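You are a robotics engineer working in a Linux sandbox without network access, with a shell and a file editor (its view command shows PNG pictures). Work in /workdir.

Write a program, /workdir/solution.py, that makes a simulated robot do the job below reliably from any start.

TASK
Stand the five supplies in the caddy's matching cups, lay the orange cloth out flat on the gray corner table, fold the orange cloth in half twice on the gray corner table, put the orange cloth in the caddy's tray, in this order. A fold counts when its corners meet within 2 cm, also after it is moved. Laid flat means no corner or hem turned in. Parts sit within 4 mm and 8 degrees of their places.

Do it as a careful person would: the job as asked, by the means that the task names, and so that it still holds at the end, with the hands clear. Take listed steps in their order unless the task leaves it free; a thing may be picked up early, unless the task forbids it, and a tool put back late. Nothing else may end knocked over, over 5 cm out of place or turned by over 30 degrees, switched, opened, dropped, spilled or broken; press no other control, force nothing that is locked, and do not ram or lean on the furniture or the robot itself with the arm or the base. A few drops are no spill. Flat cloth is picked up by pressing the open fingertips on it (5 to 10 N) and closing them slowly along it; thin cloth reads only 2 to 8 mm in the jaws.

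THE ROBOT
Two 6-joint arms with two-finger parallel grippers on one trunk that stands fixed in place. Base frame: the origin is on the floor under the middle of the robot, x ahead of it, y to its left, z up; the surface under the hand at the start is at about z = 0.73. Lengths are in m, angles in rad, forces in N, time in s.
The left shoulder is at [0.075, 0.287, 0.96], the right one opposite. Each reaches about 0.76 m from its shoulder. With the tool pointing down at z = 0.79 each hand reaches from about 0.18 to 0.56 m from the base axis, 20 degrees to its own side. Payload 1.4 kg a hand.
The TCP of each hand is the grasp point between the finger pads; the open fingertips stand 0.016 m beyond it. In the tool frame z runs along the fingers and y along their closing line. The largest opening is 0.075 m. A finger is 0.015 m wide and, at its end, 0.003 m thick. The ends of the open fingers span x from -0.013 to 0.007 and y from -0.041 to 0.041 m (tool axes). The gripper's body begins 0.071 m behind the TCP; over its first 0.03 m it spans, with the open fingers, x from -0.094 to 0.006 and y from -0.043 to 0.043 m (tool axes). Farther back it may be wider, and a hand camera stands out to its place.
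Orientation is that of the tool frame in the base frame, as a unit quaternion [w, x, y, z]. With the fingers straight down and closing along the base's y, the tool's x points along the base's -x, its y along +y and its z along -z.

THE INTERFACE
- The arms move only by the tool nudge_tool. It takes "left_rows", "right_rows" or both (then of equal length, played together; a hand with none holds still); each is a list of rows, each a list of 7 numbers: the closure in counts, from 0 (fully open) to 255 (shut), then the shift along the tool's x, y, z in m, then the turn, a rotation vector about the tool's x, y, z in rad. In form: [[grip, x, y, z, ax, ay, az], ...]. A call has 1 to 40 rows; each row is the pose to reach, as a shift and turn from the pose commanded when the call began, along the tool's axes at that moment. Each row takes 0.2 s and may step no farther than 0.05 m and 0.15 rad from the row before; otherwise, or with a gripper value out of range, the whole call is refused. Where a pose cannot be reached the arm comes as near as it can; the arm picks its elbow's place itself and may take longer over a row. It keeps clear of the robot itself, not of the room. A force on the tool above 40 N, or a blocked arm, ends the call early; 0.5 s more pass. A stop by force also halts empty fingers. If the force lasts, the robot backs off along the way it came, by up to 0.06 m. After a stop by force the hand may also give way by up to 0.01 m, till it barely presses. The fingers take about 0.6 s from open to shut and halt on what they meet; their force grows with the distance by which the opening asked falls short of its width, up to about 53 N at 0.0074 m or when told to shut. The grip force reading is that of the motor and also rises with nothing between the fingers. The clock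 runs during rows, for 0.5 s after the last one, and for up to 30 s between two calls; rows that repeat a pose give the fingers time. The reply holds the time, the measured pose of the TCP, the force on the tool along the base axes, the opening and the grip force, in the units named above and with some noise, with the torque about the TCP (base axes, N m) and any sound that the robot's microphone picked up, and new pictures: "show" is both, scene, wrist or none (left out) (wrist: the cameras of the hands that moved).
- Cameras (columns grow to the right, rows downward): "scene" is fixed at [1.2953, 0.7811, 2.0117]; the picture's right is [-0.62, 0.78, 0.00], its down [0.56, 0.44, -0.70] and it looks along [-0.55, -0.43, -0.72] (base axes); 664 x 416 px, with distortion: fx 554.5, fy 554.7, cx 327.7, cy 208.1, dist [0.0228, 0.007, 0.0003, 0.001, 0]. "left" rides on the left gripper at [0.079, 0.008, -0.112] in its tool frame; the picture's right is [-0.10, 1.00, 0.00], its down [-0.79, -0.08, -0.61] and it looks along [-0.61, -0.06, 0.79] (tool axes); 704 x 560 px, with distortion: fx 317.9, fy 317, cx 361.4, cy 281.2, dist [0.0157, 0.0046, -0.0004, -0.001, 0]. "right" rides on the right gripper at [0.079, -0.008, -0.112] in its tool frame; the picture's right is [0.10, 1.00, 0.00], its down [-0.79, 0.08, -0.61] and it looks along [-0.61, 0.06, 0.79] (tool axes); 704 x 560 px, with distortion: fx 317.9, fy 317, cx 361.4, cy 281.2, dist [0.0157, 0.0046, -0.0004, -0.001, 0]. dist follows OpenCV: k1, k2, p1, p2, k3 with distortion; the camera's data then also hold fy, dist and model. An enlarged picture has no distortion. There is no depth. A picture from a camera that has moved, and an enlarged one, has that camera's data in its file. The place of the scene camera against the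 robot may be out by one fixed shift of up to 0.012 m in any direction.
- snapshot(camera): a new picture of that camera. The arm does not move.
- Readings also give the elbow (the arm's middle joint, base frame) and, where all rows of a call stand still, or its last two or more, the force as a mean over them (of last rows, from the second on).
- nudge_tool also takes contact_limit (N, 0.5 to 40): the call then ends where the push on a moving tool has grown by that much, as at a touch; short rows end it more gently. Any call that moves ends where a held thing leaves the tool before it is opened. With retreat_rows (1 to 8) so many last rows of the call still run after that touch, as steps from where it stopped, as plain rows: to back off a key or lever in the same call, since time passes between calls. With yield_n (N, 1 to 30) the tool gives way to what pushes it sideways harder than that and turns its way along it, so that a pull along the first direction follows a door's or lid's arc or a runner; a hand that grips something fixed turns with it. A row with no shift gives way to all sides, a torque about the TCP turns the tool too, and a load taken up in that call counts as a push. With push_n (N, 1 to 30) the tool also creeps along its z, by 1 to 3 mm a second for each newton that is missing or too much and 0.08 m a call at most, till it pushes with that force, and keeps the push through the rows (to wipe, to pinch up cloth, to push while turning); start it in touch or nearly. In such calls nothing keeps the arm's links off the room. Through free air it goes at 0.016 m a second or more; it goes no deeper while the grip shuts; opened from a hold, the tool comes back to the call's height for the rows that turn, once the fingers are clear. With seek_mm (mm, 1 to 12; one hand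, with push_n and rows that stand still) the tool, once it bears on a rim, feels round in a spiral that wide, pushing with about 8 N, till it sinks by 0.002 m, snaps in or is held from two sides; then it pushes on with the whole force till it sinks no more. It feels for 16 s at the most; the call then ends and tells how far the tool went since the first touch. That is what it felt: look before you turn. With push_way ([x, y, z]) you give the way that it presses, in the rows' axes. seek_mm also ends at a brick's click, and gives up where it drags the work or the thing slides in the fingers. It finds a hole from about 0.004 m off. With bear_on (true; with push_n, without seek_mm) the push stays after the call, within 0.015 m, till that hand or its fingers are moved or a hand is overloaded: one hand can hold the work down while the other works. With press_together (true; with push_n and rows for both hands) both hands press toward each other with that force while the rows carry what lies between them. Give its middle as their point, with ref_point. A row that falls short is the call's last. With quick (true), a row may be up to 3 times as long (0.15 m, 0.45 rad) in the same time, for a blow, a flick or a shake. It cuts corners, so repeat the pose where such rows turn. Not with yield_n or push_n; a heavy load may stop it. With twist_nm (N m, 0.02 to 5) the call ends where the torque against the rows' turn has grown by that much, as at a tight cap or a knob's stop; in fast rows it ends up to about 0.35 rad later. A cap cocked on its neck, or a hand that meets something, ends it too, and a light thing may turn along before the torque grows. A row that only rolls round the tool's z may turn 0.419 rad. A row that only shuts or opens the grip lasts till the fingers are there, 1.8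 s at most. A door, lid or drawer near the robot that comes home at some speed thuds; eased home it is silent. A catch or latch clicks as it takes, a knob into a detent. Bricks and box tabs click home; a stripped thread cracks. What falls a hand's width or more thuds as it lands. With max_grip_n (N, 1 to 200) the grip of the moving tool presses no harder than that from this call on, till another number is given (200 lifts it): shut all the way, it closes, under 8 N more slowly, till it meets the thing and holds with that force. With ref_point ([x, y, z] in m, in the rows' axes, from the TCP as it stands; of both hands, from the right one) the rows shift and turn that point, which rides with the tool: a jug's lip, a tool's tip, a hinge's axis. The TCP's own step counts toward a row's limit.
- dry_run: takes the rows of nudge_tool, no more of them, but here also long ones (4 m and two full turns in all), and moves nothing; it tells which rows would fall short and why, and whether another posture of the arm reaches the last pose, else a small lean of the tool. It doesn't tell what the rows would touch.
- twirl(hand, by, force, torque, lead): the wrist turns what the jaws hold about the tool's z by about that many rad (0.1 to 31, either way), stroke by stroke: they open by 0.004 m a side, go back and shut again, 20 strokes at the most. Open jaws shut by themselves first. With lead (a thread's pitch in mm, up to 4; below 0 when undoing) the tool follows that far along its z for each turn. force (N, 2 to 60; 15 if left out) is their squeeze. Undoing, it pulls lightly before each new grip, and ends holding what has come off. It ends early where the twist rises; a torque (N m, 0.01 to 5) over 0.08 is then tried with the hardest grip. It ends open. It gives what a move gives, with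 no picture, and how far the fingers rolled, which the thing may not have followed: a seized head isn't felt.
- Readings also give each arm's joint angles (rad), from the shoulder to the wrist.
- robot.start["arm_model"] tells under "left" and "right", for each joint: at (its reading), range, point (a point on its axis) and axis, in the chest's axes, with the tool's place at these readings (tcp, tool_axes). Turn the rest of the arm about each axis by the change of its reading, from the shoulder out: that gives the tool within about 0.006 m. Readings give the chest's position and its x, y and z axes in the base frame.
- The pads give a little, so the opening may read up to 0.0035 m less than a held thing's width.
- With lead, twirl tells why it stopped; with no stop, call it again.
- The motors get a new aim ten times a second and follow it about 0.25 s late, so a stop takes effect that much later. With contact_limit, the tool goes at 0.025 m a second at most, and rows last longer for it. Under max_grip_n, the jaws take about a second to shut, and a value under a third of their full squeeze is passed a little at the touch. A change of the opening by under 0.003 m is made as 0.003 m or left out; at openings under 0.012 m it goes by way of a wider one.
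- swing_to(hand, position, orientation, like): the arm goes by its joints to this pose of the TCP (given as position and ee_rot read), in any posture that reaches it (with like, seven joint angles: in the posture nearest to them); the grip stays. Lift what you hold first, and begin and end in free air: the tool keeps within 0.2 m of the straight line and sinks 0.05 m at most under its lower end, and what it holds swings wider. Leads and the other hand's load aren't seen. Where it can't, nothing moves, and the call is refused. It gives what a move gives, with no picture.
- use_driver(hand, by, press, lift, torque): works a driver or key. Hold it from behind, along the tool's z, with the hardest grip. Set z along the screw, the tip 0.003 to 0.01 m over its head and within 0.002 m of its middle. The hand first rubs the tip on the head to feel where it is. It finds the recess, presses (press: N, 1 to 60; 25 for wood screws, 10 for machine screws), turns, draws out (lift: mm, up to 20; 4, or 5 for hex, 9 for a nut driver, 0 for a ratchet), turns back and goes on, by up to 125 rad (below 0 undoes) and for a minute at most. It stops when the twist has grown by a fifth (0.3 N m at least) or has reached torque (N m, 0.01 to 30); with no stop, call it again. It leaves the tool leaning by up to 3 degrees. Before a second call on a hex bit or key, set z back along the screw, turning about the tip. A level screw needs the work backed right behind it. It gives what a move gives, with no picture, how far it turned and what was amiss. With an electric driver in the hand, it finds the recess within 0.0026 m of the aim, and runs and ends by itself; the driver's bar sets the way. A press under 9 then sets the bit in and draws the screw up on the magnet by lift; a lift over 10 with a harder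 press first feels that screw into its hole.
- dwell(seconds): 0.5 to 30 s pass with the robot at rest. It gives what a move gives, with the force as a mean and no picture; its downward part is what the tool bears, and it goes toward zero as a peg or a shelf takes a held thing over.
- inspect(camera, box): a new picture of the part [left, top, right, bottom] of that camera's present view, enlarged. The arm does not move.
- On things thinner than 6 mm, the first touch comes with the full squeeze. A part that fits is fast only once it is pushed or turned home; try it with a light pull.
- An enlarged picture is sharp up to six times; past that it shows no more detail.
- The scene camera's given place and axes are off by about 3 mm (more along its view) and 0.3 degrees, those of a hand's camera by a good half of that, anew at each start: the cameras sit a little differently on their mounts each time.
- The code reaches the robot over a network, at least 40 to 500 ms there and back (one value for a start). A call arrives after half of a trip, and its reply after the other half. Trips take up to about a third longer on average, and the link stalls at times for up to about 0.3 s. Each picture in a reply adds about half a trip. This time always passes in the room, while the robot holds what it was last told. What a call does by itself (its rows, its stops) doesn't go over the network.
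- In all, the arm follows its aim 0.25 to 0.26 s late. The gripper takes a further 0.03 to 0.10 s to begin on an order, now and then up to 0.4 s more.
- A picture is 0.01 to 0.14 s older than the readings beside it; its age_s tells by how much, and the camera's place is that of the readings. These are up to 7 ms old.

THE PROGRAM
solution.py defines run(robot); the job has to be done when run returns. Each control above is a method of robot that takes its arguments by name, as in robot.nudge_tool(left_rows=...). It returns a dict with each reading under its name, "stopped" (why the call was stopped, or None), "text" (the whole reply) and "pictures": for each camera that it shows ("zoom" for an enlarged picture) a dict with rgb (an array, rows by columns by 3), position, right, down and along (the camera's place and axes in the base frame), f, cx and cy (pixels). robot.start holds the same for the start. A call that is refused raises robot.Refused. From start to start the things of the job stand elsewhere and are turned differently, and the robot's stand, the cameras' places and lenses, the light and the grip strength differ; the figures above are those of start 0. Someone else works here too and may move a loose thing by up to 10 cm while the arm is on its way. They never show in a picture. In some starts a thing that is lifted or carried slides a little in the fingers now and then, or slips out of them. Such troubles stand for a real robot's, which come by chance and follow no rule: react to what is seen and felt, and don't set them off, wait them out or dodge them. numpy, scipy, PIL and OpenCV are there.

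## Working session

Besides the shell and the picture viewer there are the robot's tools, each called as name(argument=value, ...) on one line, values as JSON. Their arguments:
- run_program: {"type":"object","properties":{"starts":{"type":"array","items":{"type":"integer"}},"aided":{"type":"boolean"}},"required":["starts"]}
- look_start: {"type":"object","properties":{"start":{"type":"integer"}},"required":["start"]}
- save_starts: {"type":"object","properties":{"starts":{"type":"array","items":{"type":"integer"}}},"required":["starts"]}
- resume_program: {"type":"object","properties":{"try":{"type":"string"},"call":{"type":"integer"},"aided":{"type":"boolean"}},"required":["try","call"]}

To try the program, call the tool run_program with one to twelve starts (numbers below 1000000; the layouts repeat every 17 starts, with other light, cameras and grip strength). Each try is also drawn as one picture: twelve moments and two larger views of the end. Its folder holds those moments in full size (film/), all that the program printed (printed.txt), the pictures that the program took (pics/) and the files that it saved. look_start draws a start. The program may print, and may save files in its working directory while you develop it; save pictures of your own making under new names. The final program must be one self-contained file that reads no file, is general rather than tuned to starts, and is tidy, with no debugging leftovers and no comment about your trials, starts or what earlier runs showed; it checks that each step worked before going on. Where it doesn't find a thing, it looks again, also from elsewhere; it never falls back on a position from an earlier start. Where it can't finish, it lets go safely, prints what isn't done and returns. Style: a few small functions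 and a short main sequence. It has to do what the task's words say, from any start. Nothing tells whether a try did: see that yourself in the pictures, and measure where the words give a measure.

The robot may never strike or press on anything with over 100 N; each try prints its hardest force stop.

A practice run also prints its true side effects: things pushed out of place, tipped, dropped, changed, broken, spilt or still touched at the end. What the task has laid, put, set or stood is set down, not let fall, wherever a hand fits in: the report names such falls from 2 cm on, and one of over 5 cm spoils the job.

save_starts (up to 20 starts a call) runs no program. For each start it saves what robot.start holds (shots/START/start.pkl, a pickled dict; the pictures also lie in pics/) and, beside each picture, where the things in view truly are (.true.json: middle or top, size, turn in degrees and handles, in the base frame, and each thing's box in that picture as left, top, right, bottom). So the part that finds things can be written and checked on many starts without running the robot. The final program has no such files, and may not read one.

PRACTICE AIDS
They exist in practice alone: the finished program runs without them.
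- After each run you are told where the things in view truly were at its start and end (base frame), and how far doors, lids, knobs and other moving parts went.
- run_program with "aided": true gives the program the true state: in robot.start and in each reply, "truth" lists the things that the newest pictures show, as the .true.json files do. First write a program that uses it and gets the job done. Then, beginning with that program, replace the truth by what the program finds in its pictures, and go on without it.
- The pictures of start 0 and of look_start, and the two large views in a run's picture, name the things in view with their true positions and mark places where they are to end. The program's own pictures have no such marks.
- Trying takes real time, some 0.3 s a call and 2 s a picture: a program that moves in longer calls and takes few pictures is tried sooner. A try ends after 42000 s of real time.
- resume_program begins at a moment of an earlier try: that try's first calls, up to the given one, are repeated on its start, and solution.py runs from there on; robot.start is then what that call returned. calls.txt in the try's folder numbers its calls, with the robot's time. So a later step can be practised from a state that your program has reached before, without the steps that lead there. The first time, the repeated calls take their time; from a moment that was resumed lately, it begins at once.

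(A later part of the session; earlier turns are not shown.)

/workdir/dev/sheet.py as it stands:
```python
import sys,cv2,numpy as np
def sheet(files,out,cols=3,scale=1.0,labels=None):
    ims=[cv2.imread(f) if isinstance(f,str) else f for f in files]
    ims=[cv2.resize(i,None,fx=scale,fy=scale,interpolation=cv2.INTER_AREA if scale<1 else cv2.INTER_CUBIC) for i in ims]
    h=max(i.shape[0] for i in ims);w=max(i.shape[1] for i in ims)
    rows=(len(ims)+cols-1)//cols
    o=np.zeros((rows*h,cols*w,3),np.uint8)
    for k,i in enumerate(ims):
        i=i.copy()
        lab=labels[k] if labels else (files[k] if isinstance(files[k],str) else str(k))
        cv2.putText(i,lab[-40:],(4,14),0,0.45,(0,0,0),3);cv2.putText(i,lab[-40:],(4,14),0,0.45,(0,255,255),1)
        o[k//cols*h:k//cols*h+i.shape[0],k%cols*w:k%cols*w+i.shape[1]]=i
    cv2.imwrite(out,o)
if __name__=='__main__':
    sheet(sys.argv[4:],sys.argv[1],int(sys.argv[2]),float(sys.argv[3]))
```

View /workdir/dev/s1.png

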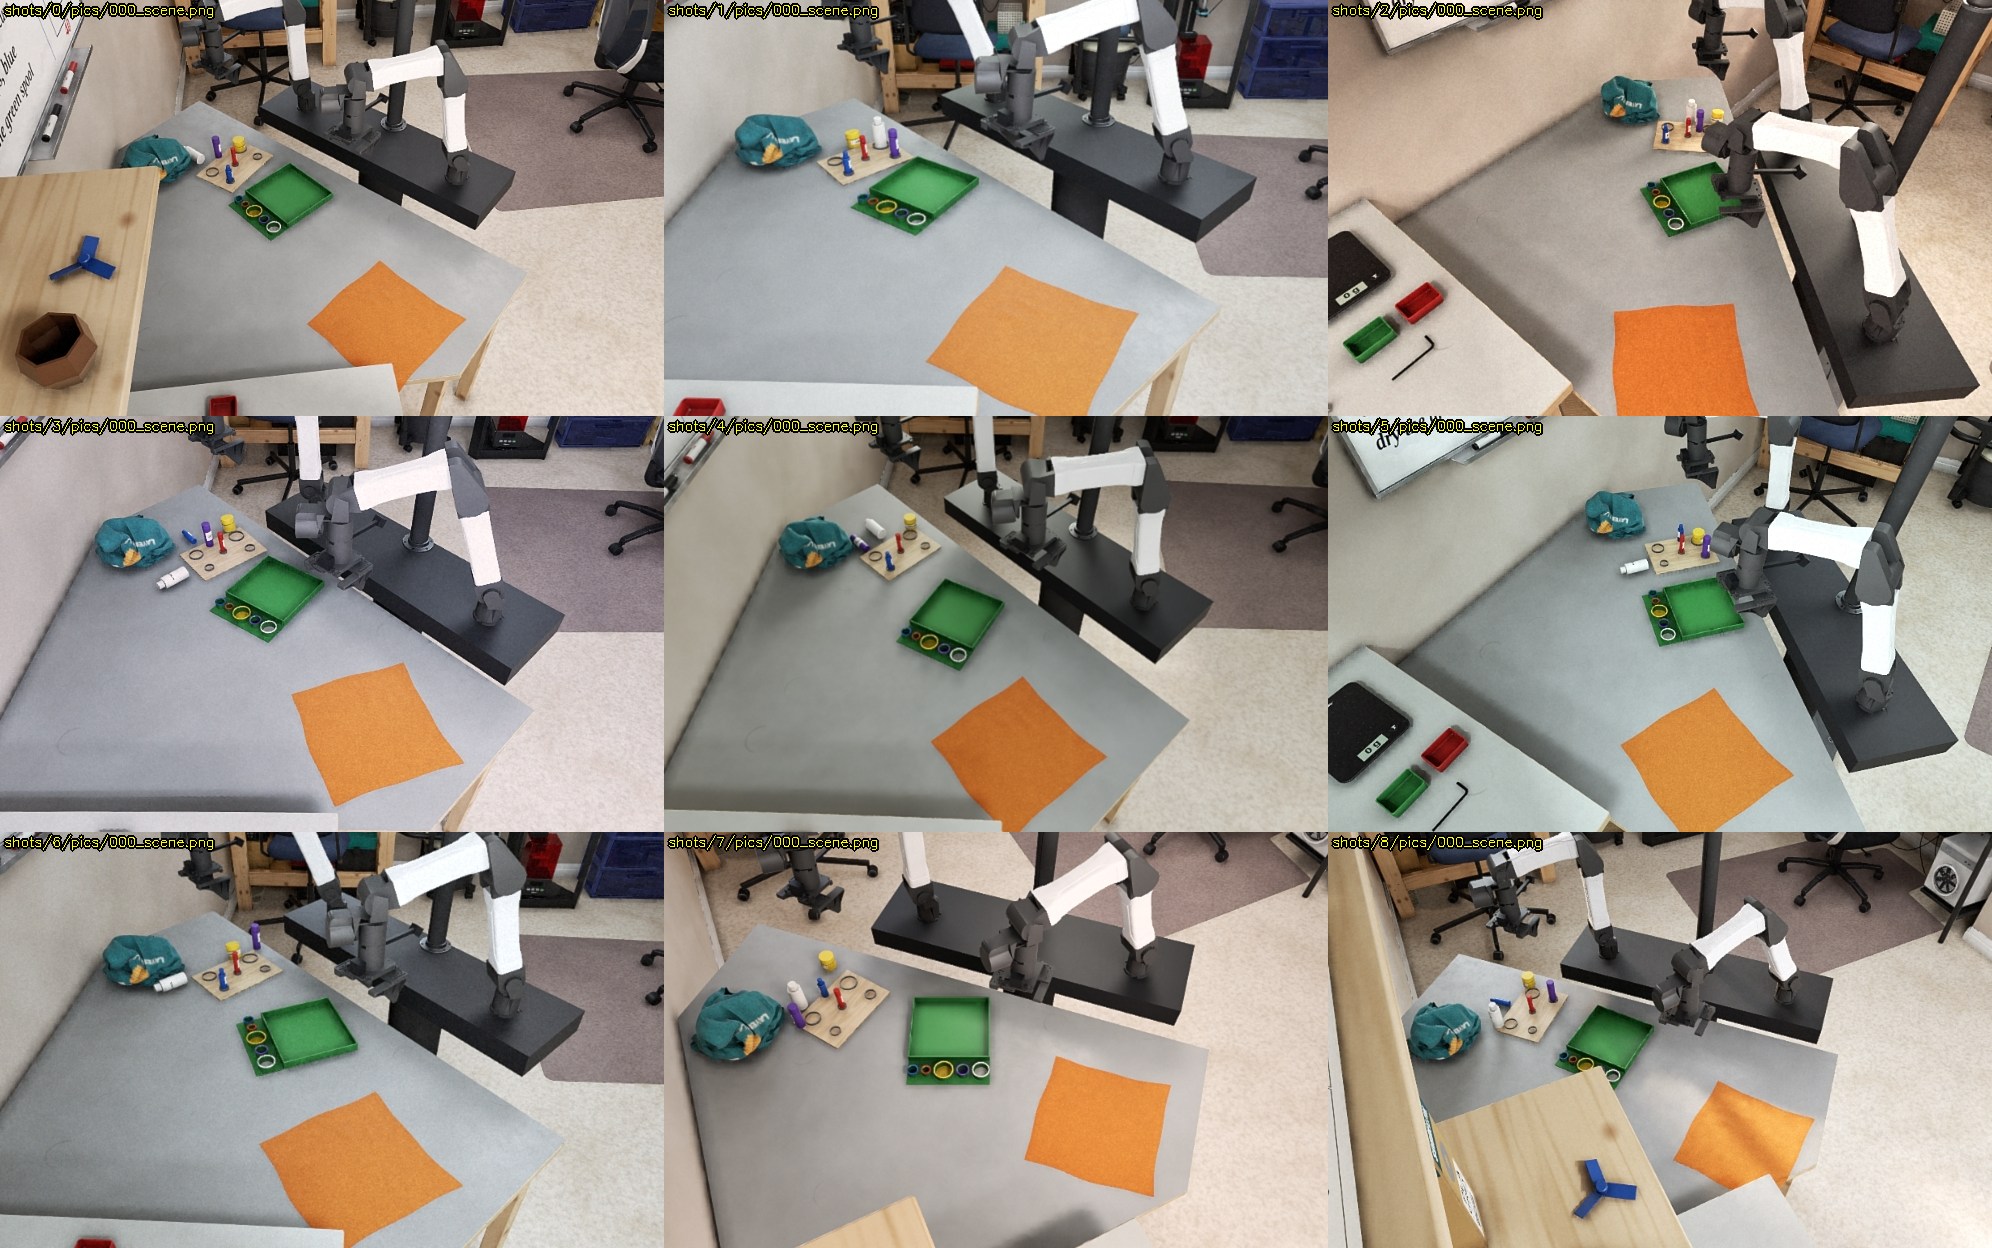

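View /workdir/dev/s2.png

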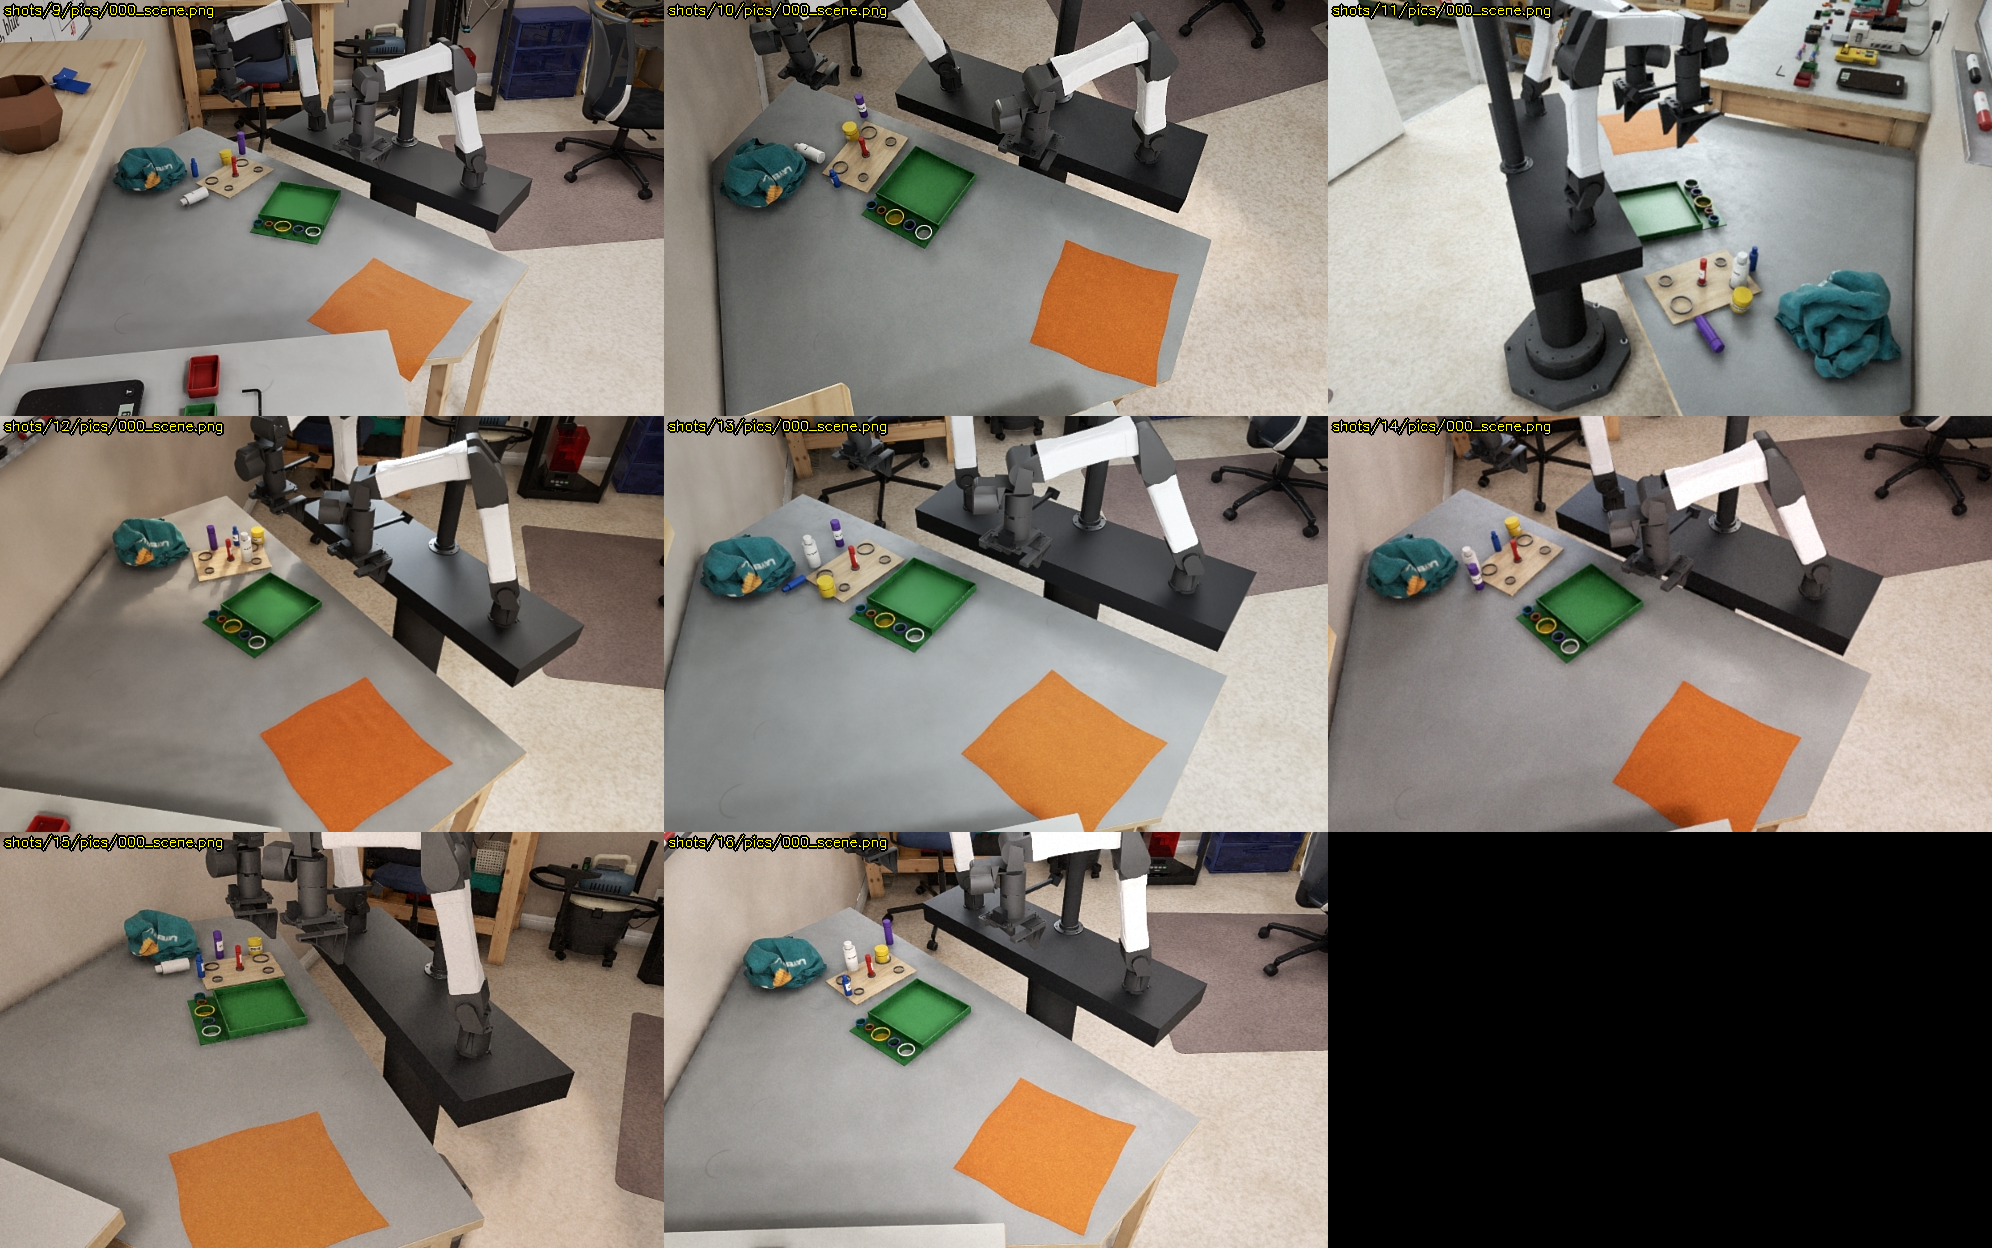

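```bash
cd /workdir; cat > solution.py <<'E'
import numpy as np, time, os, pickle
def run(robot):
    print(os.getcwd(), os.listdir('.'), [a for a in dir(robot) if not a.startswith('_')])
    print(robot.start.get('truth'))
    r=robot.inspect(camera='scene',box=[220,155,340,245]); print(r['text'], {k:(v if k!='rgb' else v.shape) for k,v in r['pictures']['zoom'].items()})
    r=robot.inspect(camera='scene',box=[170,120,290,200])
    r=robot.inspect(camera='right',box=[260,100,520,300]); print(r['text'], {k:(v if k!='rgb' else v.shape) for k,v in r['pictures']['zoom'].items()})
    r=robot.dry_run(right_rows=[[0,-0.5,0,0.2,0,0,0]]); print(r)
    r=robot.dry_run(right_rows=[[0,-0.1,0,0.1,0,0,0]]); print(r)
    rows=[[0,-0.1*k/10,0.33*k/10,0.08*k/10,0,0,0] for k in range(1,11)]
    r=robot.nudge_tool(right_rows=rows,left_rows=[[0,0,0.2*k/10,0,0,0,0] for k in range(1,11)],show='both'); print(r['text']); print({k:v for k,v in r.items() if k not in('pictures','text')})
    r=robot.dwell(seconds=1); print(r['text'])
    r=robot.nudge_tool(right_rows=[[255,0,0,0,0,0,0]],show='wrist'); print(r['text'])
    r=robot.nudge_tool(right_rows=[[128,0,0,0,0,0,0]],show='none'); print(r['text'])
    r=robot.nudge_tool(right_rows=[[0,0,0,0,0,-0.1*k,0] for k in range(1,6)],show='wrist'); print(r['text'])
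    r=robot.snapshot(camera='right'); print(r['text'])
E
```

```text
(no output)
```

run_program(starts=[0], aided=true)

```text
start 0: the program ran to its end; ended at 9 s after 11 calls; force stops 0; side effects: none; picture: runs/002_start0/film.png
truly, at the start (base frame, m): green caddy middle [0.383, -0.144, 0.742], turned -97.0 degrees; alcohol bottle middle [0.412, -0.538, 0.748], turned -1.0 degrees; glue stick middle [0.354, -0.466, 0.778], turned -104.0 degrees; grease jar middle [0.279, -0.436, 0.758], turned -84.0 degrees; needle tube middle [0.349, -0.388, 0.773], turned -84.0 degrees; oil bottle middle [0.42, -0.341, 0.771], turned -84.0 degrees; orange cloth middle [0.554, 0.382, 0.731], its own corners [[0.41, 0.551, 0.731], [0.387, 0.249, 0.731], [0.689, 0.22, 0.731], [0.709, 0.519, 0.714]], 100% lying open; gray corner table top [0.456, -0.085, 0.73], turned -90.0 degrees; caddy's tray top [0.348, -0.14, 0.734], turned -97.0 degrees; supplies board middle [0.349, -0.388, 0.736], turned -84.0 degrees; teal t-shirt middle [0.529, -0.59, 0.772], its own corners (two of the hem, then the upper outer ends) [[0.434, -0.6, 0.732], [0.55, -0.577, 0.731], [0.434, -0.664, 0.74], [0.452, -0.527, 0.733]], the middle of its top edge [0.613, -0.642, 0.74], 11% lying open
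truly, at the end (base frame, m): green caddy middle [0.383, -0.144, 0.742], turned -97.0 degrees; alcohol bottle middle [0.412, -0.538, 0.748], turned -1.0 degrees; glue stick middle [0.354, -0.466, 0.778], turned -104.0 degrees; grease jar middle [0.279, -0.436, 0.758], turned -84.0 degrees; needle tube middle [0.349, -0.388, 0.773], turned -84.0 degrees; oil bottle middle [0.42, -0.341, 0.771], turned -84.0 degrees; orange cloth middle [0.554, 0.382, 0.731], its own corners [[0.41, 0.551, 0.731], [0.387, 0.249, 0.731], [0.689, 0.22, 0.731], [0.709, 0.519, 0.714]], 100% lying open; gray corner table top [0.456, -0.085, 0.73], turned -90.0 degrees; caddy's tray top [0.348, -0.14, 0.734], turned -97.0 degrees; supplies board middle [0.349, -0.388, 0.736], turned -84.0 degrees
1.0]]
t: 6.0
left_position: [0.2664, 0.2776, 1.0007]
left_ee_rot: [0.006, 0.0, 1.0, 0.007]
left_wrist_force: [2.0, -0.3, 0.9]
left_mean force: [1.66, -0.69, 0.3]
left_ft_torque: [0.06, -0.02, -0.01]
left_width: 0.075
left_finger_force: 0.0
left_joint angles: [0.099, -0.086, 0.0, 1.822, 1.395, 1.587, 0.099]
left_elbow: [0.0571, 0.3002, 1.223]
right_position: [0.35, -0.1467, 0.9269]
right_ee_rot: [-0.004, 0.0, 1.0, -0.005]
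right_wrist_force: [-1.7, -1.3, -1.2]
right_mean force: [-2.51, -2.01, -0.57]
right_ft_torque: [0.02, 0.05, 0.0]
right_width: 0.0
right_finger_force: 37.2
right_joint angles: [0.433, 0.393, 0.0, 1.566, 1.196, 1.576, 0.435]
right_elbow: [0.1699, -0.249, 1.2039]
right joints allow a turn about the tool's z of: [1.571, -2.618]
chest position: [-0.0001, -0.0002, 0.9601]
chest axes: [[1.0, 0.0, 0.0], [0.0, 1.0, 0.0], [0.0, 0.0, 1.0]]
t: 7.1
left_position: [0.2663, 0.2776, 1.0007]
left_ee_rot: [0.006, 0.0, 1.0, 0.007]
left_wrist_force: [1.5, -0.6, 0.7]
left_mean force: [1.65, -0.84, 0.61]
left_ft_torque: [0.01, -0.07, 0.06]
left_width: 0.075
left_finger_force: 0.1
left_joint angles: [0.099, -0.086, 0.0, 1.822, 1.395, 1.587, 0.099]
left_elbow: [0.0571, 0.3002, 1.223]
right_position: [0.3502, -0.1467, 0.927]
right_ee_rot: [-0.004, 0.003, 1.0, -0.006]
right_wrist_force: [-1.9, -1.3, -1.2]
right_mean force: [-2.58, -2.03, -0.64]
right_ft_torque: [0.03, 0.04, 0.01]
right_width: 0.037
right_finger_force: 0.1
right_joint angles: [0.433, 0.393, 0.0, 1.566, 1.196, 1.578, 0.438]
right_elbow: [0.1699, -0.249, 1.2039]
right joints allow a turn about the tool's z of: [1.571, -2.618]
chest position: [-0.0001, -0.0002, 0.9601]
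chest axes: [[1.0, 0.0, 0.0], [0.0, 1.0, 0.0], [0.0, 0.0, 1.0]]
t: 8.6
left_position: [0.2663, 0.2777, 1.0006]
left_ee_rot: [0.005, 0.0, 1.0, 0.007]
left_wrist_force: [2.0, -0.2, 0.5]
left_ft_torque: [0.07, -0.03, -0.02]
left_width: 0.075
left_finger_force: 0.1
left_joint angles: [0.099, -0.086, 0.0, 1.824, 1.395, 1.587, 0.099]
left_elbow: [0.0571, 0.3002, 1.223]
right_position: [0.3537, -0.1444, 0.924]
right_ee_rot: [0.24, -0.001, 0.971, -0.006]
right_wrist_force: [4.1, 1.5, 1.0]
right_ft_torque: [0.04, 0.05, 0.05]
right_width: 0.075
right_finger_force: 0.1
right_joint angles: [0.553, 0.023, 0.0, 2.046, 0.656, 1.827, 0.497]
right_elbow: [0.0822, -0.286, 1.2239]
right joints allow a turn about the tool's z of: [1.571, -2.618]
chest position: [-0.0001, -0.0002, 0.9601]
chest axes: [[1.0, 0.0, 0.0], [0.0, 1.0, 0.0], [0.0, 0.0, 1.0]]
taken
```

```bash
cd /workdir; ls -R runs/002_start0 | head -60; cat runs/002_start0/calls.txt | cut -c1-200; cut -c1-900 runs/002_start0/printed.txt | grep -v '^left\|^chest' | head -120
```

```text
runs/002_start0:
calls.txt
film
film.png
pics
printed.txt
solution.py

runs/002_start0/film:
00_0s.png
01_0s.png
02_3s.png
03_3s.png
04_3s.png
05_3s.png
06_9s.png
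07_9s.png
08_9s.png
09_9s.png
10_9s.png
11_9s.png

runs/002_start0/pics:
000_left.json
000_left.png
000_right.json
000_right.png
000_scene.json
000_scene.png
001_zoom.json
001_zoom.png
002_zoom.json
002_zoom.png
003_zoom.json
003_zoom.png
006_left.json
006_left.png
006_right.json
006_right.png
006_scene.json
006_scene.png
008_right.json
008_right.png
010_right.json
010_right.png
012_right.json
012_right.png
1 0.1 s inspect
2 0.2 s inspect
3 0.3 s inspect
4 0.4 s dry_run
5 0.4 s dry_run
6 3.0 s nudge_tool
7 4.7 s dwell
8 6.0 s nudge_tool
9 7.1 s nudge_tool
10 8.6 s nudge_tool
11 8.7 s snapshot
/workdir/runs/002_start0 ['.link', 'solution.py', 'printed.txt', 'pics'] ['Refused', 'start']
[{'name': 'green caddy', 'centre': [0.383, -0.144, 0.742], 'size': [0.214, 0.27, 0.024], 'yaw': -97.0, 'tilt': 0, 'foot_top_z': [0.73, 0.754]}, {'name': 'alcohol bottle', 'centre': [0.412, -0.538, 0.748], 'size': [0.036, 0.036, 0.095], 'yaw': -1.0, 'tilt': 90, 'foot_top_z': [0.723, 0.773]}, {'name': 'glue stick', 'centre': [0.354, -0.466, 0.778], 'size': [0.025, 0.025, 0.085], 'yaw': -104.0, 'tilt': 0, 'foot_top_z': [0.736, 0.821]}, {'name': 'grease jar', 'centre': [0.279, -0.436, 0.758], 'size': [0.042, 0.042, 0.045], 'yaw': -84.0, 'tilt': 0, 'foot_top_z': [0.736, 0.781]}, {'name': 'needle tube', 'centre': [0.349, -0.388, 0.773], 'size': [0.016, 0.016, 0.075], 'yaw': -84.0, 'tilt': 0, 'foot_top_z': [0.736, 0.811]}, {'name': 'oil bottle', 'centre': [0.42, -0.341, 0.771], 'size': [0.021, 0.021, 0.07], 'yaw': -84.0, 'tilt': 0, 'foot_top_z': [0.736, 0.806]}, {'name': 'orange cloth', 'centre
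4.61 times; it has an f, cx and cy of its own {'position': array([1.2953, 0.7811, 2.0117]), 'right': array([-0.6211,  0.7838,  0.    ]), 'down': array([ 0.5611,  0.4446, -0.6982]), 'along': array([-0.5472, -0.4336, -0.7159]), 'f': 2558.8, 'cx': 552.1, 'cy': 244.7, 'age_s': 0.095, 'rgb': (415, 664, 3)}
2.72 times; it has an f, cx and cy of its own {'position': array([ 0.1728, -0.4783,  1.122 ]), 'right': array([-0.092 ,  0.9956, -0.0129]), 'down': array([0.7894, 0.0809, 0.6086]), 'along': array([ 0.6069,  0.0458, -0.7934]), 'f': 863.4, 'cx': 274.5, 'cy': 501.1, 'age_s': 0.083, 'rgb': (563, 704, 3)}
{'stopped': None, 'text': 'right hand would fall short: row 1 (row 1: joint 4 at its end (1 is at the shoulder); short by 0.304 m and 0.0 rad; no clear posture reaches the last pose from here)', 'right hand would fall short': 'row 1 (row 1: joint 4 at its end (1 is at the shoulder); short by 0.304 m and 0.0 rad; no clear posture reaches the last pose from here)', 'truth': [{'name': 'green caddy', 'centre': [0.383, -0.144, 0.742], 'size': [0.214, 0.27, 0.024], 'yaw': -97.0, 'tilt': 0, 'foot_top_z': [0.73, 0.754]}, {'name': 'alcohol bottle', 'centre': [0.412, -0.538, 0.748], 'size': [0.036, 0.036, 0.095], 'yaw': -1.0, 'tilt': 90, 'foot_top_z': [0.723, 0.773]}, {'name': 'glue stick', 'centre': [0.354, -0.466, 0.778], 'size': [0.025, 0.025, 0.085], 'yaw': -104.0, 'tilt': 0, 'foot_top_z': [0.736, 0.821]}, {'name': 'grease jar', 'centre': [0.279, -0.436, 0.758], 'size': [0.042, 0.042, 0.045], 
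{'stopped': None, 'text': 'every row is in reach', 'every row is in reach': '', 'truth': [{'name': 'green caddy', 'centre': [0.383, -0.144, 0.742], 'size': [0.214, 0.27, 0.024], 'yaw': -97.0, 'tilt': 0, 'foot_top_z': [0.73, 0.754]}, {'name': 'alcohol bottle', 'centre': [0.412, -0.538, 0.748], 'size': [0.036, 0.036, 0.095], 'yaw': -1.0, 'tilt': 90, 'foot_top_z': [0.723, 0.773]}, {'name': 'glue stick', 'centre': [0.354, -0.466, 0.778], 'size': [0.025, 0.025, 0.085], 'yaw': -104.0, 'tilt': 0, 'foot_top_z': [0.736, 0.821]}, {'name': 'grease jar', 'centre': [0.279, -0.436, 0.758], 'size': [0.042, 0.042, 0.045], 'yaw': -84.0, 'tilt': 0, 'foot_top_z': [0.736, 0.781]}, {'name': 'needle tube', 'centre': [0.349, -0.388, 0.773], 'size': [0.016, 0.016, 0.075], 'yaw': -84.0, 'tilt': 0, 'foot_top_z': [0.736, 0.811]}, {'name': 'oil bottle', 'centre': [0.42, -0.341, 0.771], 'size': [0.021, 0.021, 0.07],
t: 3.0
right_position: [0.3486, -0.1461, 0.9276]
right_ee_rot: [-0.006, 0.002, 1.0, -0.001]
right_wrist_force: [-4.5, -3.5, -1.2]
right_ft_torque: [0.07, 0.03, 0.06]
right_width: 0.075
right_finger_force: 0.1
right_joint angles: [0.431, 0.387, 0.0, 1.569, 1.196, 1.567, 0.435]
right_elbow: [0.169, -0.2499, 1.2039]
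right joints allow a turn about the tool's z of: [1.571, -2.618]
{'stopped': None, 't': 3.0, 'left_position': [0.2664, 0.2776, 1.0007], 'left_ee_rot': [0.005, 0.0, 1.0, 0.007], 'left_wrist_force': [0.7, -1.5, 0.4], 'left_ft_torque': [0.08, -0.09, 0.05], 'left_width': 0.075, 'left_finger_force': 0.1, 'left_joint angles': [0.099, -0.086, 0.0, 1.822, 1.395, 1.587, 0.099], 'left_elbow': [0.0571, 0.3002, 1.223], 'right_position': [0.3486, -0.1461, 0.9276], 'right_ee_rot': [-0.006, 0.002, 1.0, -0.001], 'right_wrist_force': [-4.5, -3.5, -1.2], 'right_ft_torque': [0.07, 0.03, 0.06], 'right_width': 0.075, 'right_finger_force': 0.1, 'right_joint angles': [0.431, 0.387, 0.0, 1.569, 1.196, 1.567, 0.435], 'right_elbow': [0.169, -0.2499, 1.2039], "left joints allow a turn about the tool's z of": [2.269, -2.094], "right joints allow a turn about the tool's z of": [1.571, -2.618], 'chest position': [-0.0001, -0.0002, 0.9601], 'chest axes': [[1.0, 0.0, 0.0], [0.0, 1.0
t: 4.7
right_position: [0.3488, -0.1462, 0.9275]
right_ee_rot: [-0.006, 0.002, 1.0, -0.001]
right_wrist_force: [-2.8, -1.7, -1.0]
right_mean force: [-3.23, -1.79, -1.05]
right_ft_torque: [0.05, 0.04, 0.01]
right_width: 0.075
right_finger_force: 0.0
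right_joint angles: [0.431, 0.389, 0.0, 1.569, 1.196, 1.567, 0.435]
right_elbow: [0.169, -0.2499, 1.2039]
t: 6.0
right_position: [0.35, -0.1467, 0.9269]
right_ee_rot: [-0.004, 0.0, 1.0, -0.005]
right_wrist_force: [-1.7, -1.3, -1.2]
right_mean force: [-2.51, -2.01, -0.57]
right_ft_torque: [0.02, 0.05, 0.0]
right_width: 0.0
right_finger_force: 37.2
right_joint angles: [0.433, 0.393, 0.0, 1.566, 1.196, 1.576, 0.435]
right_elbow: [0.1699, -0.249, 1.2039]
right joints allow a turn about the tool's z of: [1.571, -2.618]
t: 7.1
right_position: [0.3502, -0.1467, 0.927]
right_ee_rot: [-0.004, 0.003, 1.0, -0.006]
right_wrist_force: [-1.9, -1.3, -1.2]
right_mean force: [-2.58, -2.03, -0.64]
right_ft_torque: [0.03, 0.04, 0.01]
right_width: 0.037
right_finger_force: 0.1
right_joint angles: [0.433, 0.393, 0.0, 1.566, 1.196, 1.578, 0.438]
right_elbow: [0.1699, -0.249, 1.2039]
right joints allow a turn about the tool's z of: [1.571, -2.618]
t: 8.6
right_position: [0.3537, -0.1444, 0.924]
right_ee_rot: [0.24, -0.001, 0.971, -0.006]
right_wrist_force: [4.1, 1.5, 1.0]
right_ft_torque: [0.04, 0.05, 0.05]
right_width: 0.075
right_finger_force: 0.1
right_joint angles: [0.553, 0.023, 0.0, 2.046, 0.656, 1.827, 0.497]
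right_elbow: [0.0822, -0.286, 1.2239]
right joints allow a turn about the tool's z of: [1.571, -2.618]
taken
```

```bash
cd /workdir; P=runs/002_start0/pics; python3 dev/sheet.py dev/s1.png 3 0.9 $P/001_zoom.png $P/002_zoom.png $P/003_zoom.png $P/006_right.png $P/008_right.png $P/010_right.png
```

```text
(no output)
```

View /workdir/dev/s1.png

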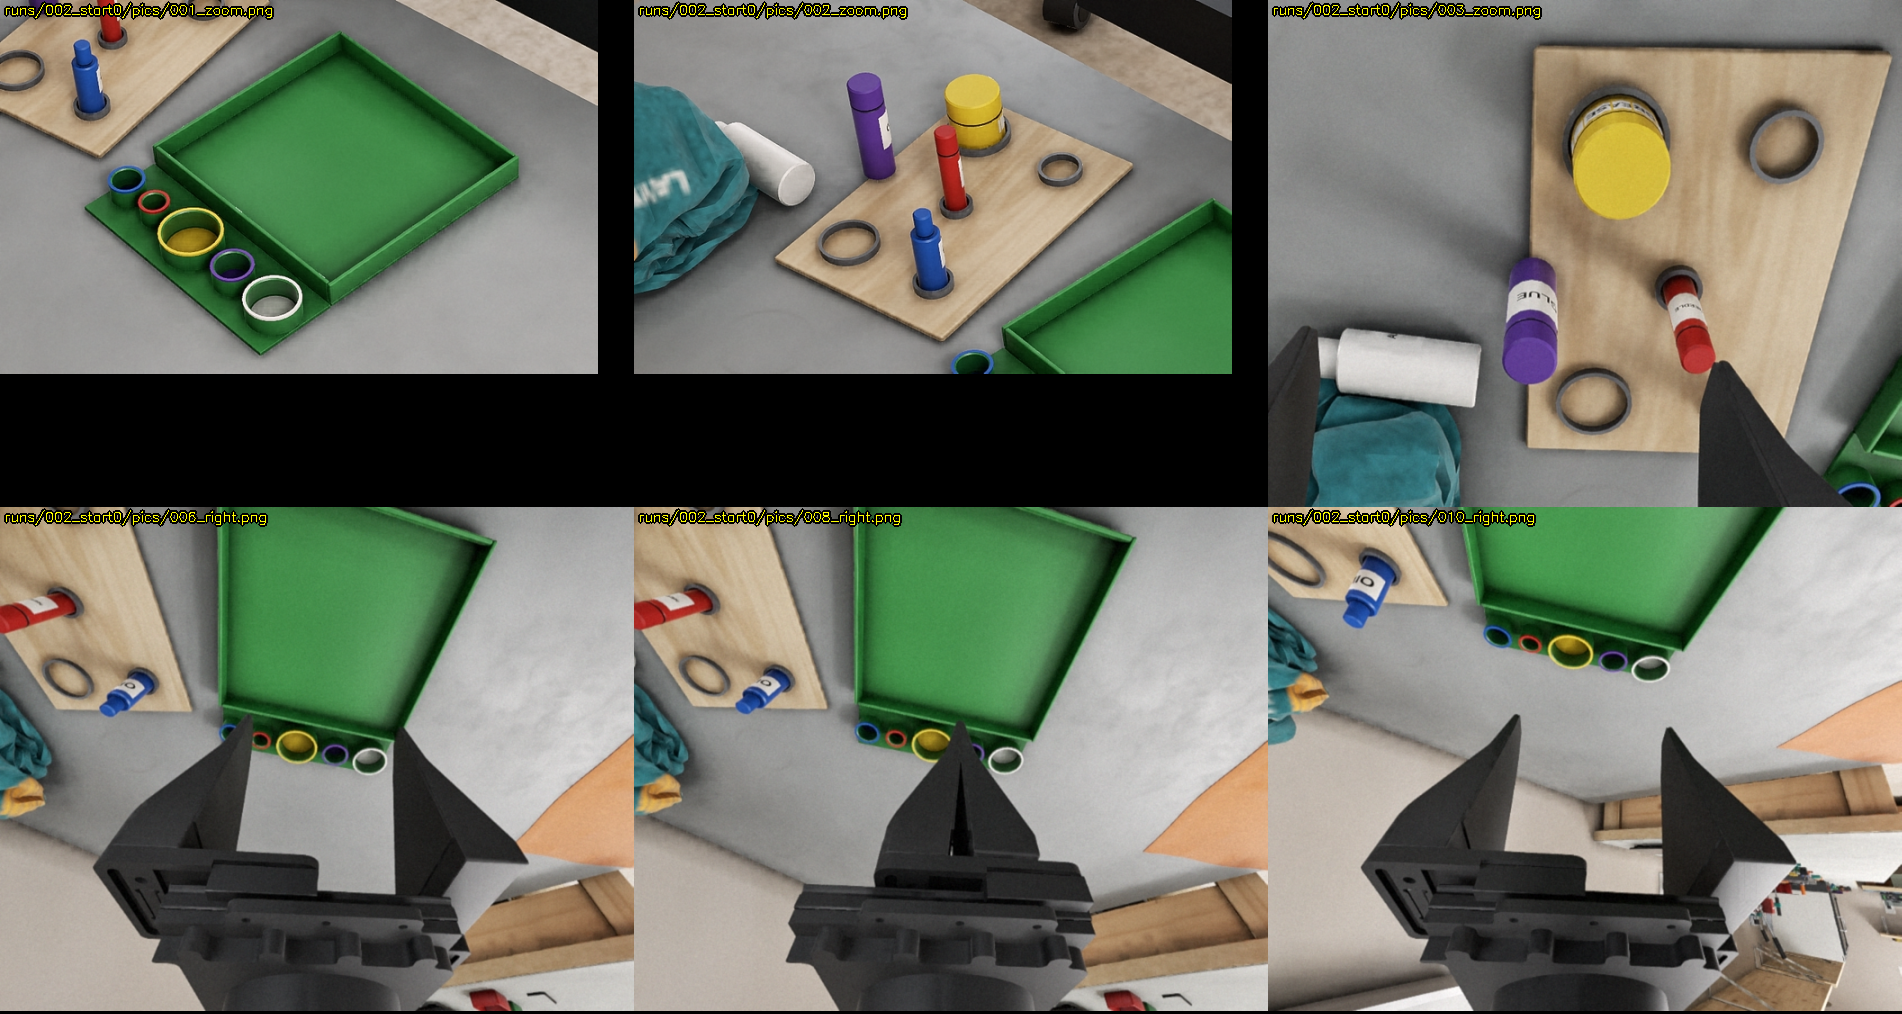

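```bash
cd /workdir; cat > dev/ortho.py <<'E'
import numpy as np,cv2,pickle,json
def proj(p,P):
    d=np.asarray(P,float)-p['position']; z=d@p['along']; x=d@p['right']/z; y=d@p['down']/z
    k=p.get('dist')
    if k is not None:
        r2=x*x+y*y; g=1+k[0]*r2+k[1]*r2*r2+k[4]*r2**3
        x,y=x*g+2*k[2]*x*y+k[3]*(r2+2*x*x),y*g+k[2]*(r2+2*y*y)+2*k[3]*x*y
    return np.stack([p['f']*x+p['cx'],p.get('fy',p['f'])*y+p['cy']],-1)
def ortho(p,x0,x1,y0,y1,res,z=0.73):
    X,Y=np.meshgrid(np.arange(x1,x0,-res),np.arange(y1,y0,-res),indexing='ij')
    uv=proj(p,np.stack([X,Y,X*0+z],-1)).astype(np.float32)
    return cv2.remap(p['rgb'],uv[...,0],uv[...,1],cv2.INTER_LINEAR)
if __name__=='__main__':
    from sheet import sheet
    ims=[]
    for s in [0,7,8,10,3,11]:
        st=pickle.load(open(f'/workdir/shots/{s}/start.pkl','rb'))
        o=ortho(st['pictures']['scene'],-0.1,1.2,-1.0,0.8,0.003)[...,::-1].copy()
        for x in np.arange(0,1.2,0.2): cv2.line(o,(0,int((1.2-x)/.003)),(600,int((1.2-x)/.003)),(255,255,255),1);cv2.putText(o,'%.1f'%x,(0,int((1.2-x)/.003)),0,.4,(0,0,255))
        for y in np.arange(-1,.8,0.2): cv2.line(o,(int((.8-y)/.003),0),(int((.8-y)/.003),500),(255,255,255),1);cv2.putText(o,'%.1f'%y,(int((.8-y)/.003),425),0,.4,(0,0,255))
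        ims.append(o)
    sheet(ims,'/workdir/dev/s1.png',3,1,labels=list(map(str,[0,7,8,10,3,11])))
E
cd dev; python3 ortho.py
```

```text
(no output)
```

View /workdir/dev/s1.png

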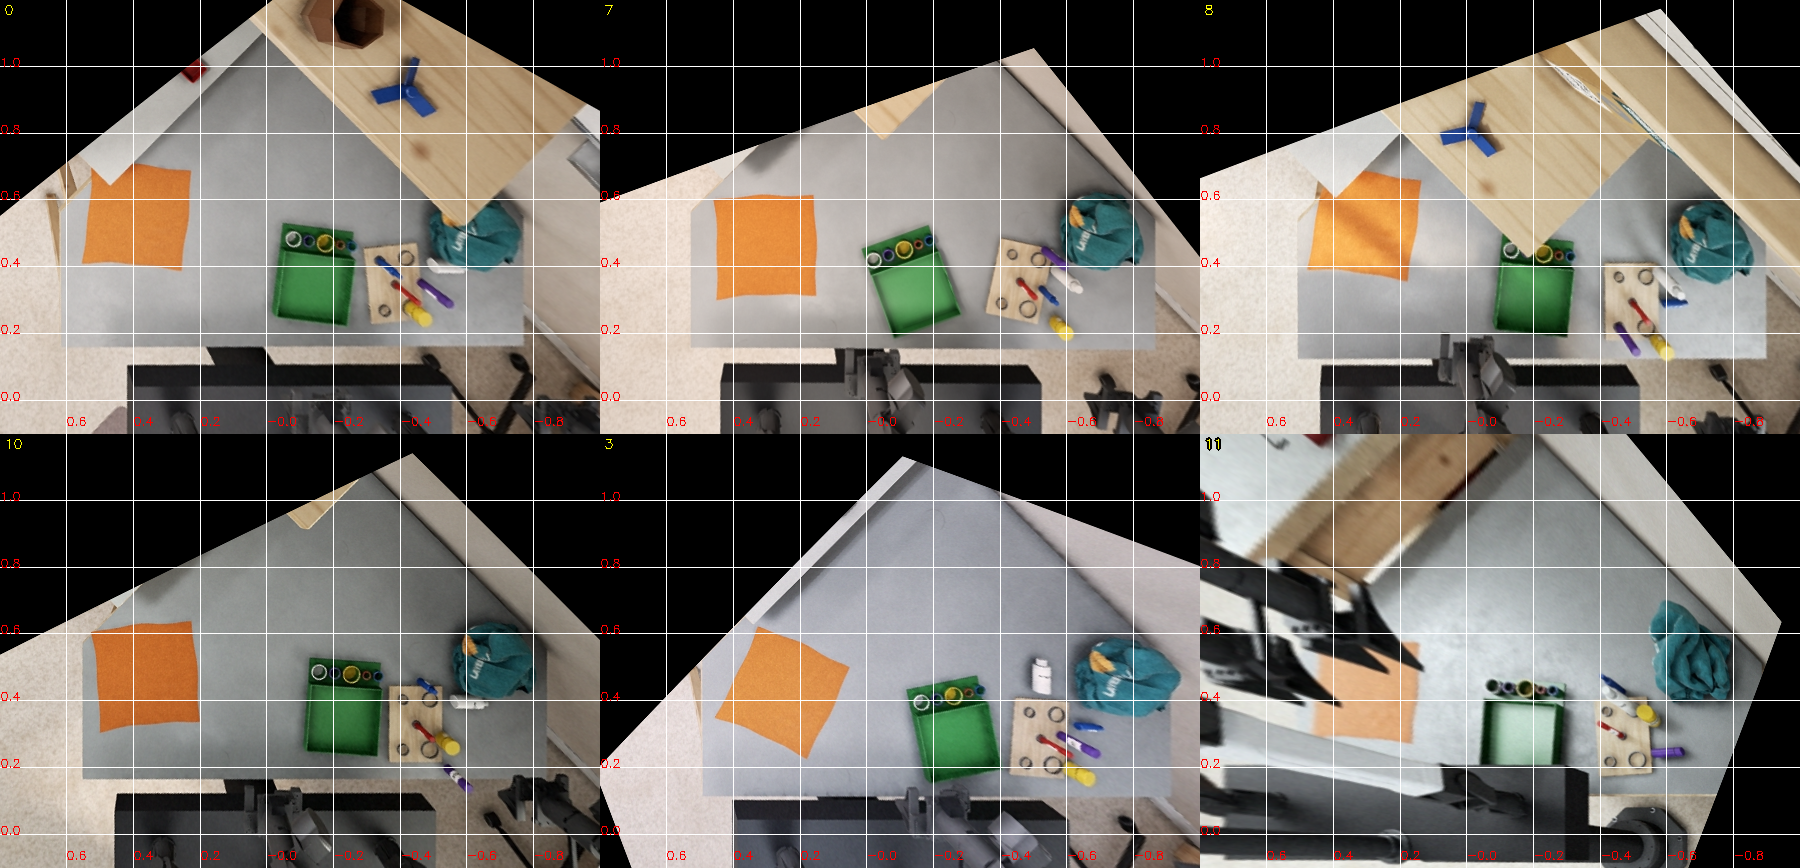

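```bash
cd /workdir; cat > dev/lib0.py <<'E'
import numpy as np, cv2, pickle, time
from scipy.spatial.transform import Rotation as Rot
DOWN=np.diag([-1.,1,-1])
def rv(v): return Rot.from_rotvec(v).as_matrix()
def logr(R): return Rot.from_matrix(R).as_rotvec()
def tool(yaw=0,pitch=0,roll=0): return rv([0,0,yaw])@DOWN@rv([0,-pitch,0])@rv([roll,0,0])
def quat(q): return Rot.from_quat(list(q[1:])+[q[0]]).as_matrix()
J=[0,1,3,4,5,6]
class Arm:
    def __init__(s,robot,side,st=None):
        s.robot,s.side=robot,side
        st=st or robot.start
        m=st['arm_model'][side]
        s.at=np.array(m['at'])[J]; s.lim=np.array(m['range'])[J]
        c=np.array(st['chest position'])
        s.pt=np.array(m['point'])[J]+c; s.ax=np.array(m['axis'])[J]; s.ax/=np.linalg.norm(s.ax,axis=1)[:,None]
        s.tcp=np.array(m['tcp'])+c; s.R0=Rot.from_matrix(np.array(m['tool_axes']).T).as_matrix()
        s.grip=0; s.read(st)
    def read(s,r):
        s.r=r; s.p=np.array(r[s.side+'_position']); s.R=quat(r[s.side+'_ee_rot']); s.q=np.array(r[s.side+'_joint angles'])[J]
        return r
    def fk(s,q,jac=False):
        R=np.eye(3);t=np.zeros(3);A=[];P=[]
        for a,p,d in zip(s.ax,s.pt,q-s.at):
            A.append(R@a);P.append(R@p+t)
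            Q=cv2.Rodrigues(a*d)[0]; t=t+R@(p-Q@p); R=R@Q
        p=R@s.tcp+t
        if jac:
            A=np.array(A);P=np.array(P)
            return p,R@s.R0,np.hstack([np.cross(A,p-P),A]).T,A,P
        return p,R@s.R0
    def ik(s,p,R,q=None,margin=0.05):
        q=(s.q if q is None else q).copy()
        for _ in range(60):
            p1,R1,Jm,_,_=s.fk(q,True)
            e=np.r_[p-p1,logr(R@R1.T)]
            if abs(e).max()<1e-4: return q
            d=np.linalg.solve(Jm.T@Jm+1e-4*np.eye(6),Jm.T@e)
            q=np.clip(q+d*min(1,0.4/abs(d).max()),s.lim[:,0]+margin,s.lim[:,1]-margin)
        return None
    def rows(s,p,R,step=0.04,turn=0.12,p0=None,R0=None,n=None):
        p0=s.p if p0 is None else p0; R0=s.R if R0 is None else R0
        d=R0.T@(np.array(p)-p0); w=logr(R0.T@R)
        n=n or max(1,int(np.ceil(max(np.linalg.norm(d)/step,np.linalg.norm(w)/turn))))
        return [[s.grip,*(d*k/n),*(w*k/n)] for k in range(1,n+1)]
    def go(s,p,R,step=0.04,hold=0,**kw):
        rows=s.rows(p,R,step); rows+=rows[-1:]*hold
        return s.read(s.robot.nudge_tool(**{s.side+'_rows':[[float(x) for x in r] for r in rows]},**kw))
E
cat > dev/exp1.py <<'E'
def run(robot):
    T={t['name']:t for t in robot.start['truth']}
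    c=np.array(T['green caddy']['centre'])
    L,Rt=Arm(robot,'left'),Arm(robot,'right')
    log=[robot.start]
    rng=np.random.default_rng(1)
    L.go([0.3,0.4,1.0],DOWN); Rt.go([0.25,-0.45,1.0],DOWN)
    for a,n in((Rt,26),(L,16)):
        k=0
        while k<n:
            R=tool(rng.uniform(-1.6,1.6),rng.uniform(-0.7,0.5),rng.uniform(-.3,.3))
            p=np.array([rng.uniform(0.22,0.62),rng.uniform(-0.6,0.15),rng.uniform(0.88,1.05)])
            if a is L and p[1]<-0.2: continue
            cam=p+R@[0.079,0,-0.112]; 
            if cam[0]<0.17 or (p[1]<-0.45 and (p[2]<0.95 or p[0]>0.5)): continue
            d=R.T@(c-cam); al=np.array([-.61,0,.79]);dn=np.array([-.79,0,-.61])
            u,v=d[1]/(d@al),d@dn/(d@al)
            if d@al<0.1 or abs(u)>0.6 or not -0.6<v<-0.2: continue
            q=a.q;ok=True
            for t in np.linspace(0,1,8)[1:]:
                q=a.ik(a.p+t*(p-a.p),a.R@rv(t*logr(a.R.T@R)),q,0.1)
                if q is None: ok=False;break
            if not ok: continue
            k+=1
            r=a.go(p,R,hold=2,show='wrist'); r['want']=(p,R); r['side']=a.side; log.append(r)
            print(a.side,np.round((a.p-p)*1000,1),np.round(np.degrees(logr(a.R@R.T)),1),np.round((a.fk(a.q)[0]-a.p)*1000,1),r['stopped'],r[a.side+'_wrist_force'])
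        a.go([0.25,-0.45,1.0],DOWN) if a is Rt else None
    log.append(robot.inspect(camera='scene',box=[220,155,340,245]))
    pickle.dump(log,open('log.pkl','wb'))
E
cat dev/lib0.py dev/exp1.py > solution.py
```

```text
(no output)
```

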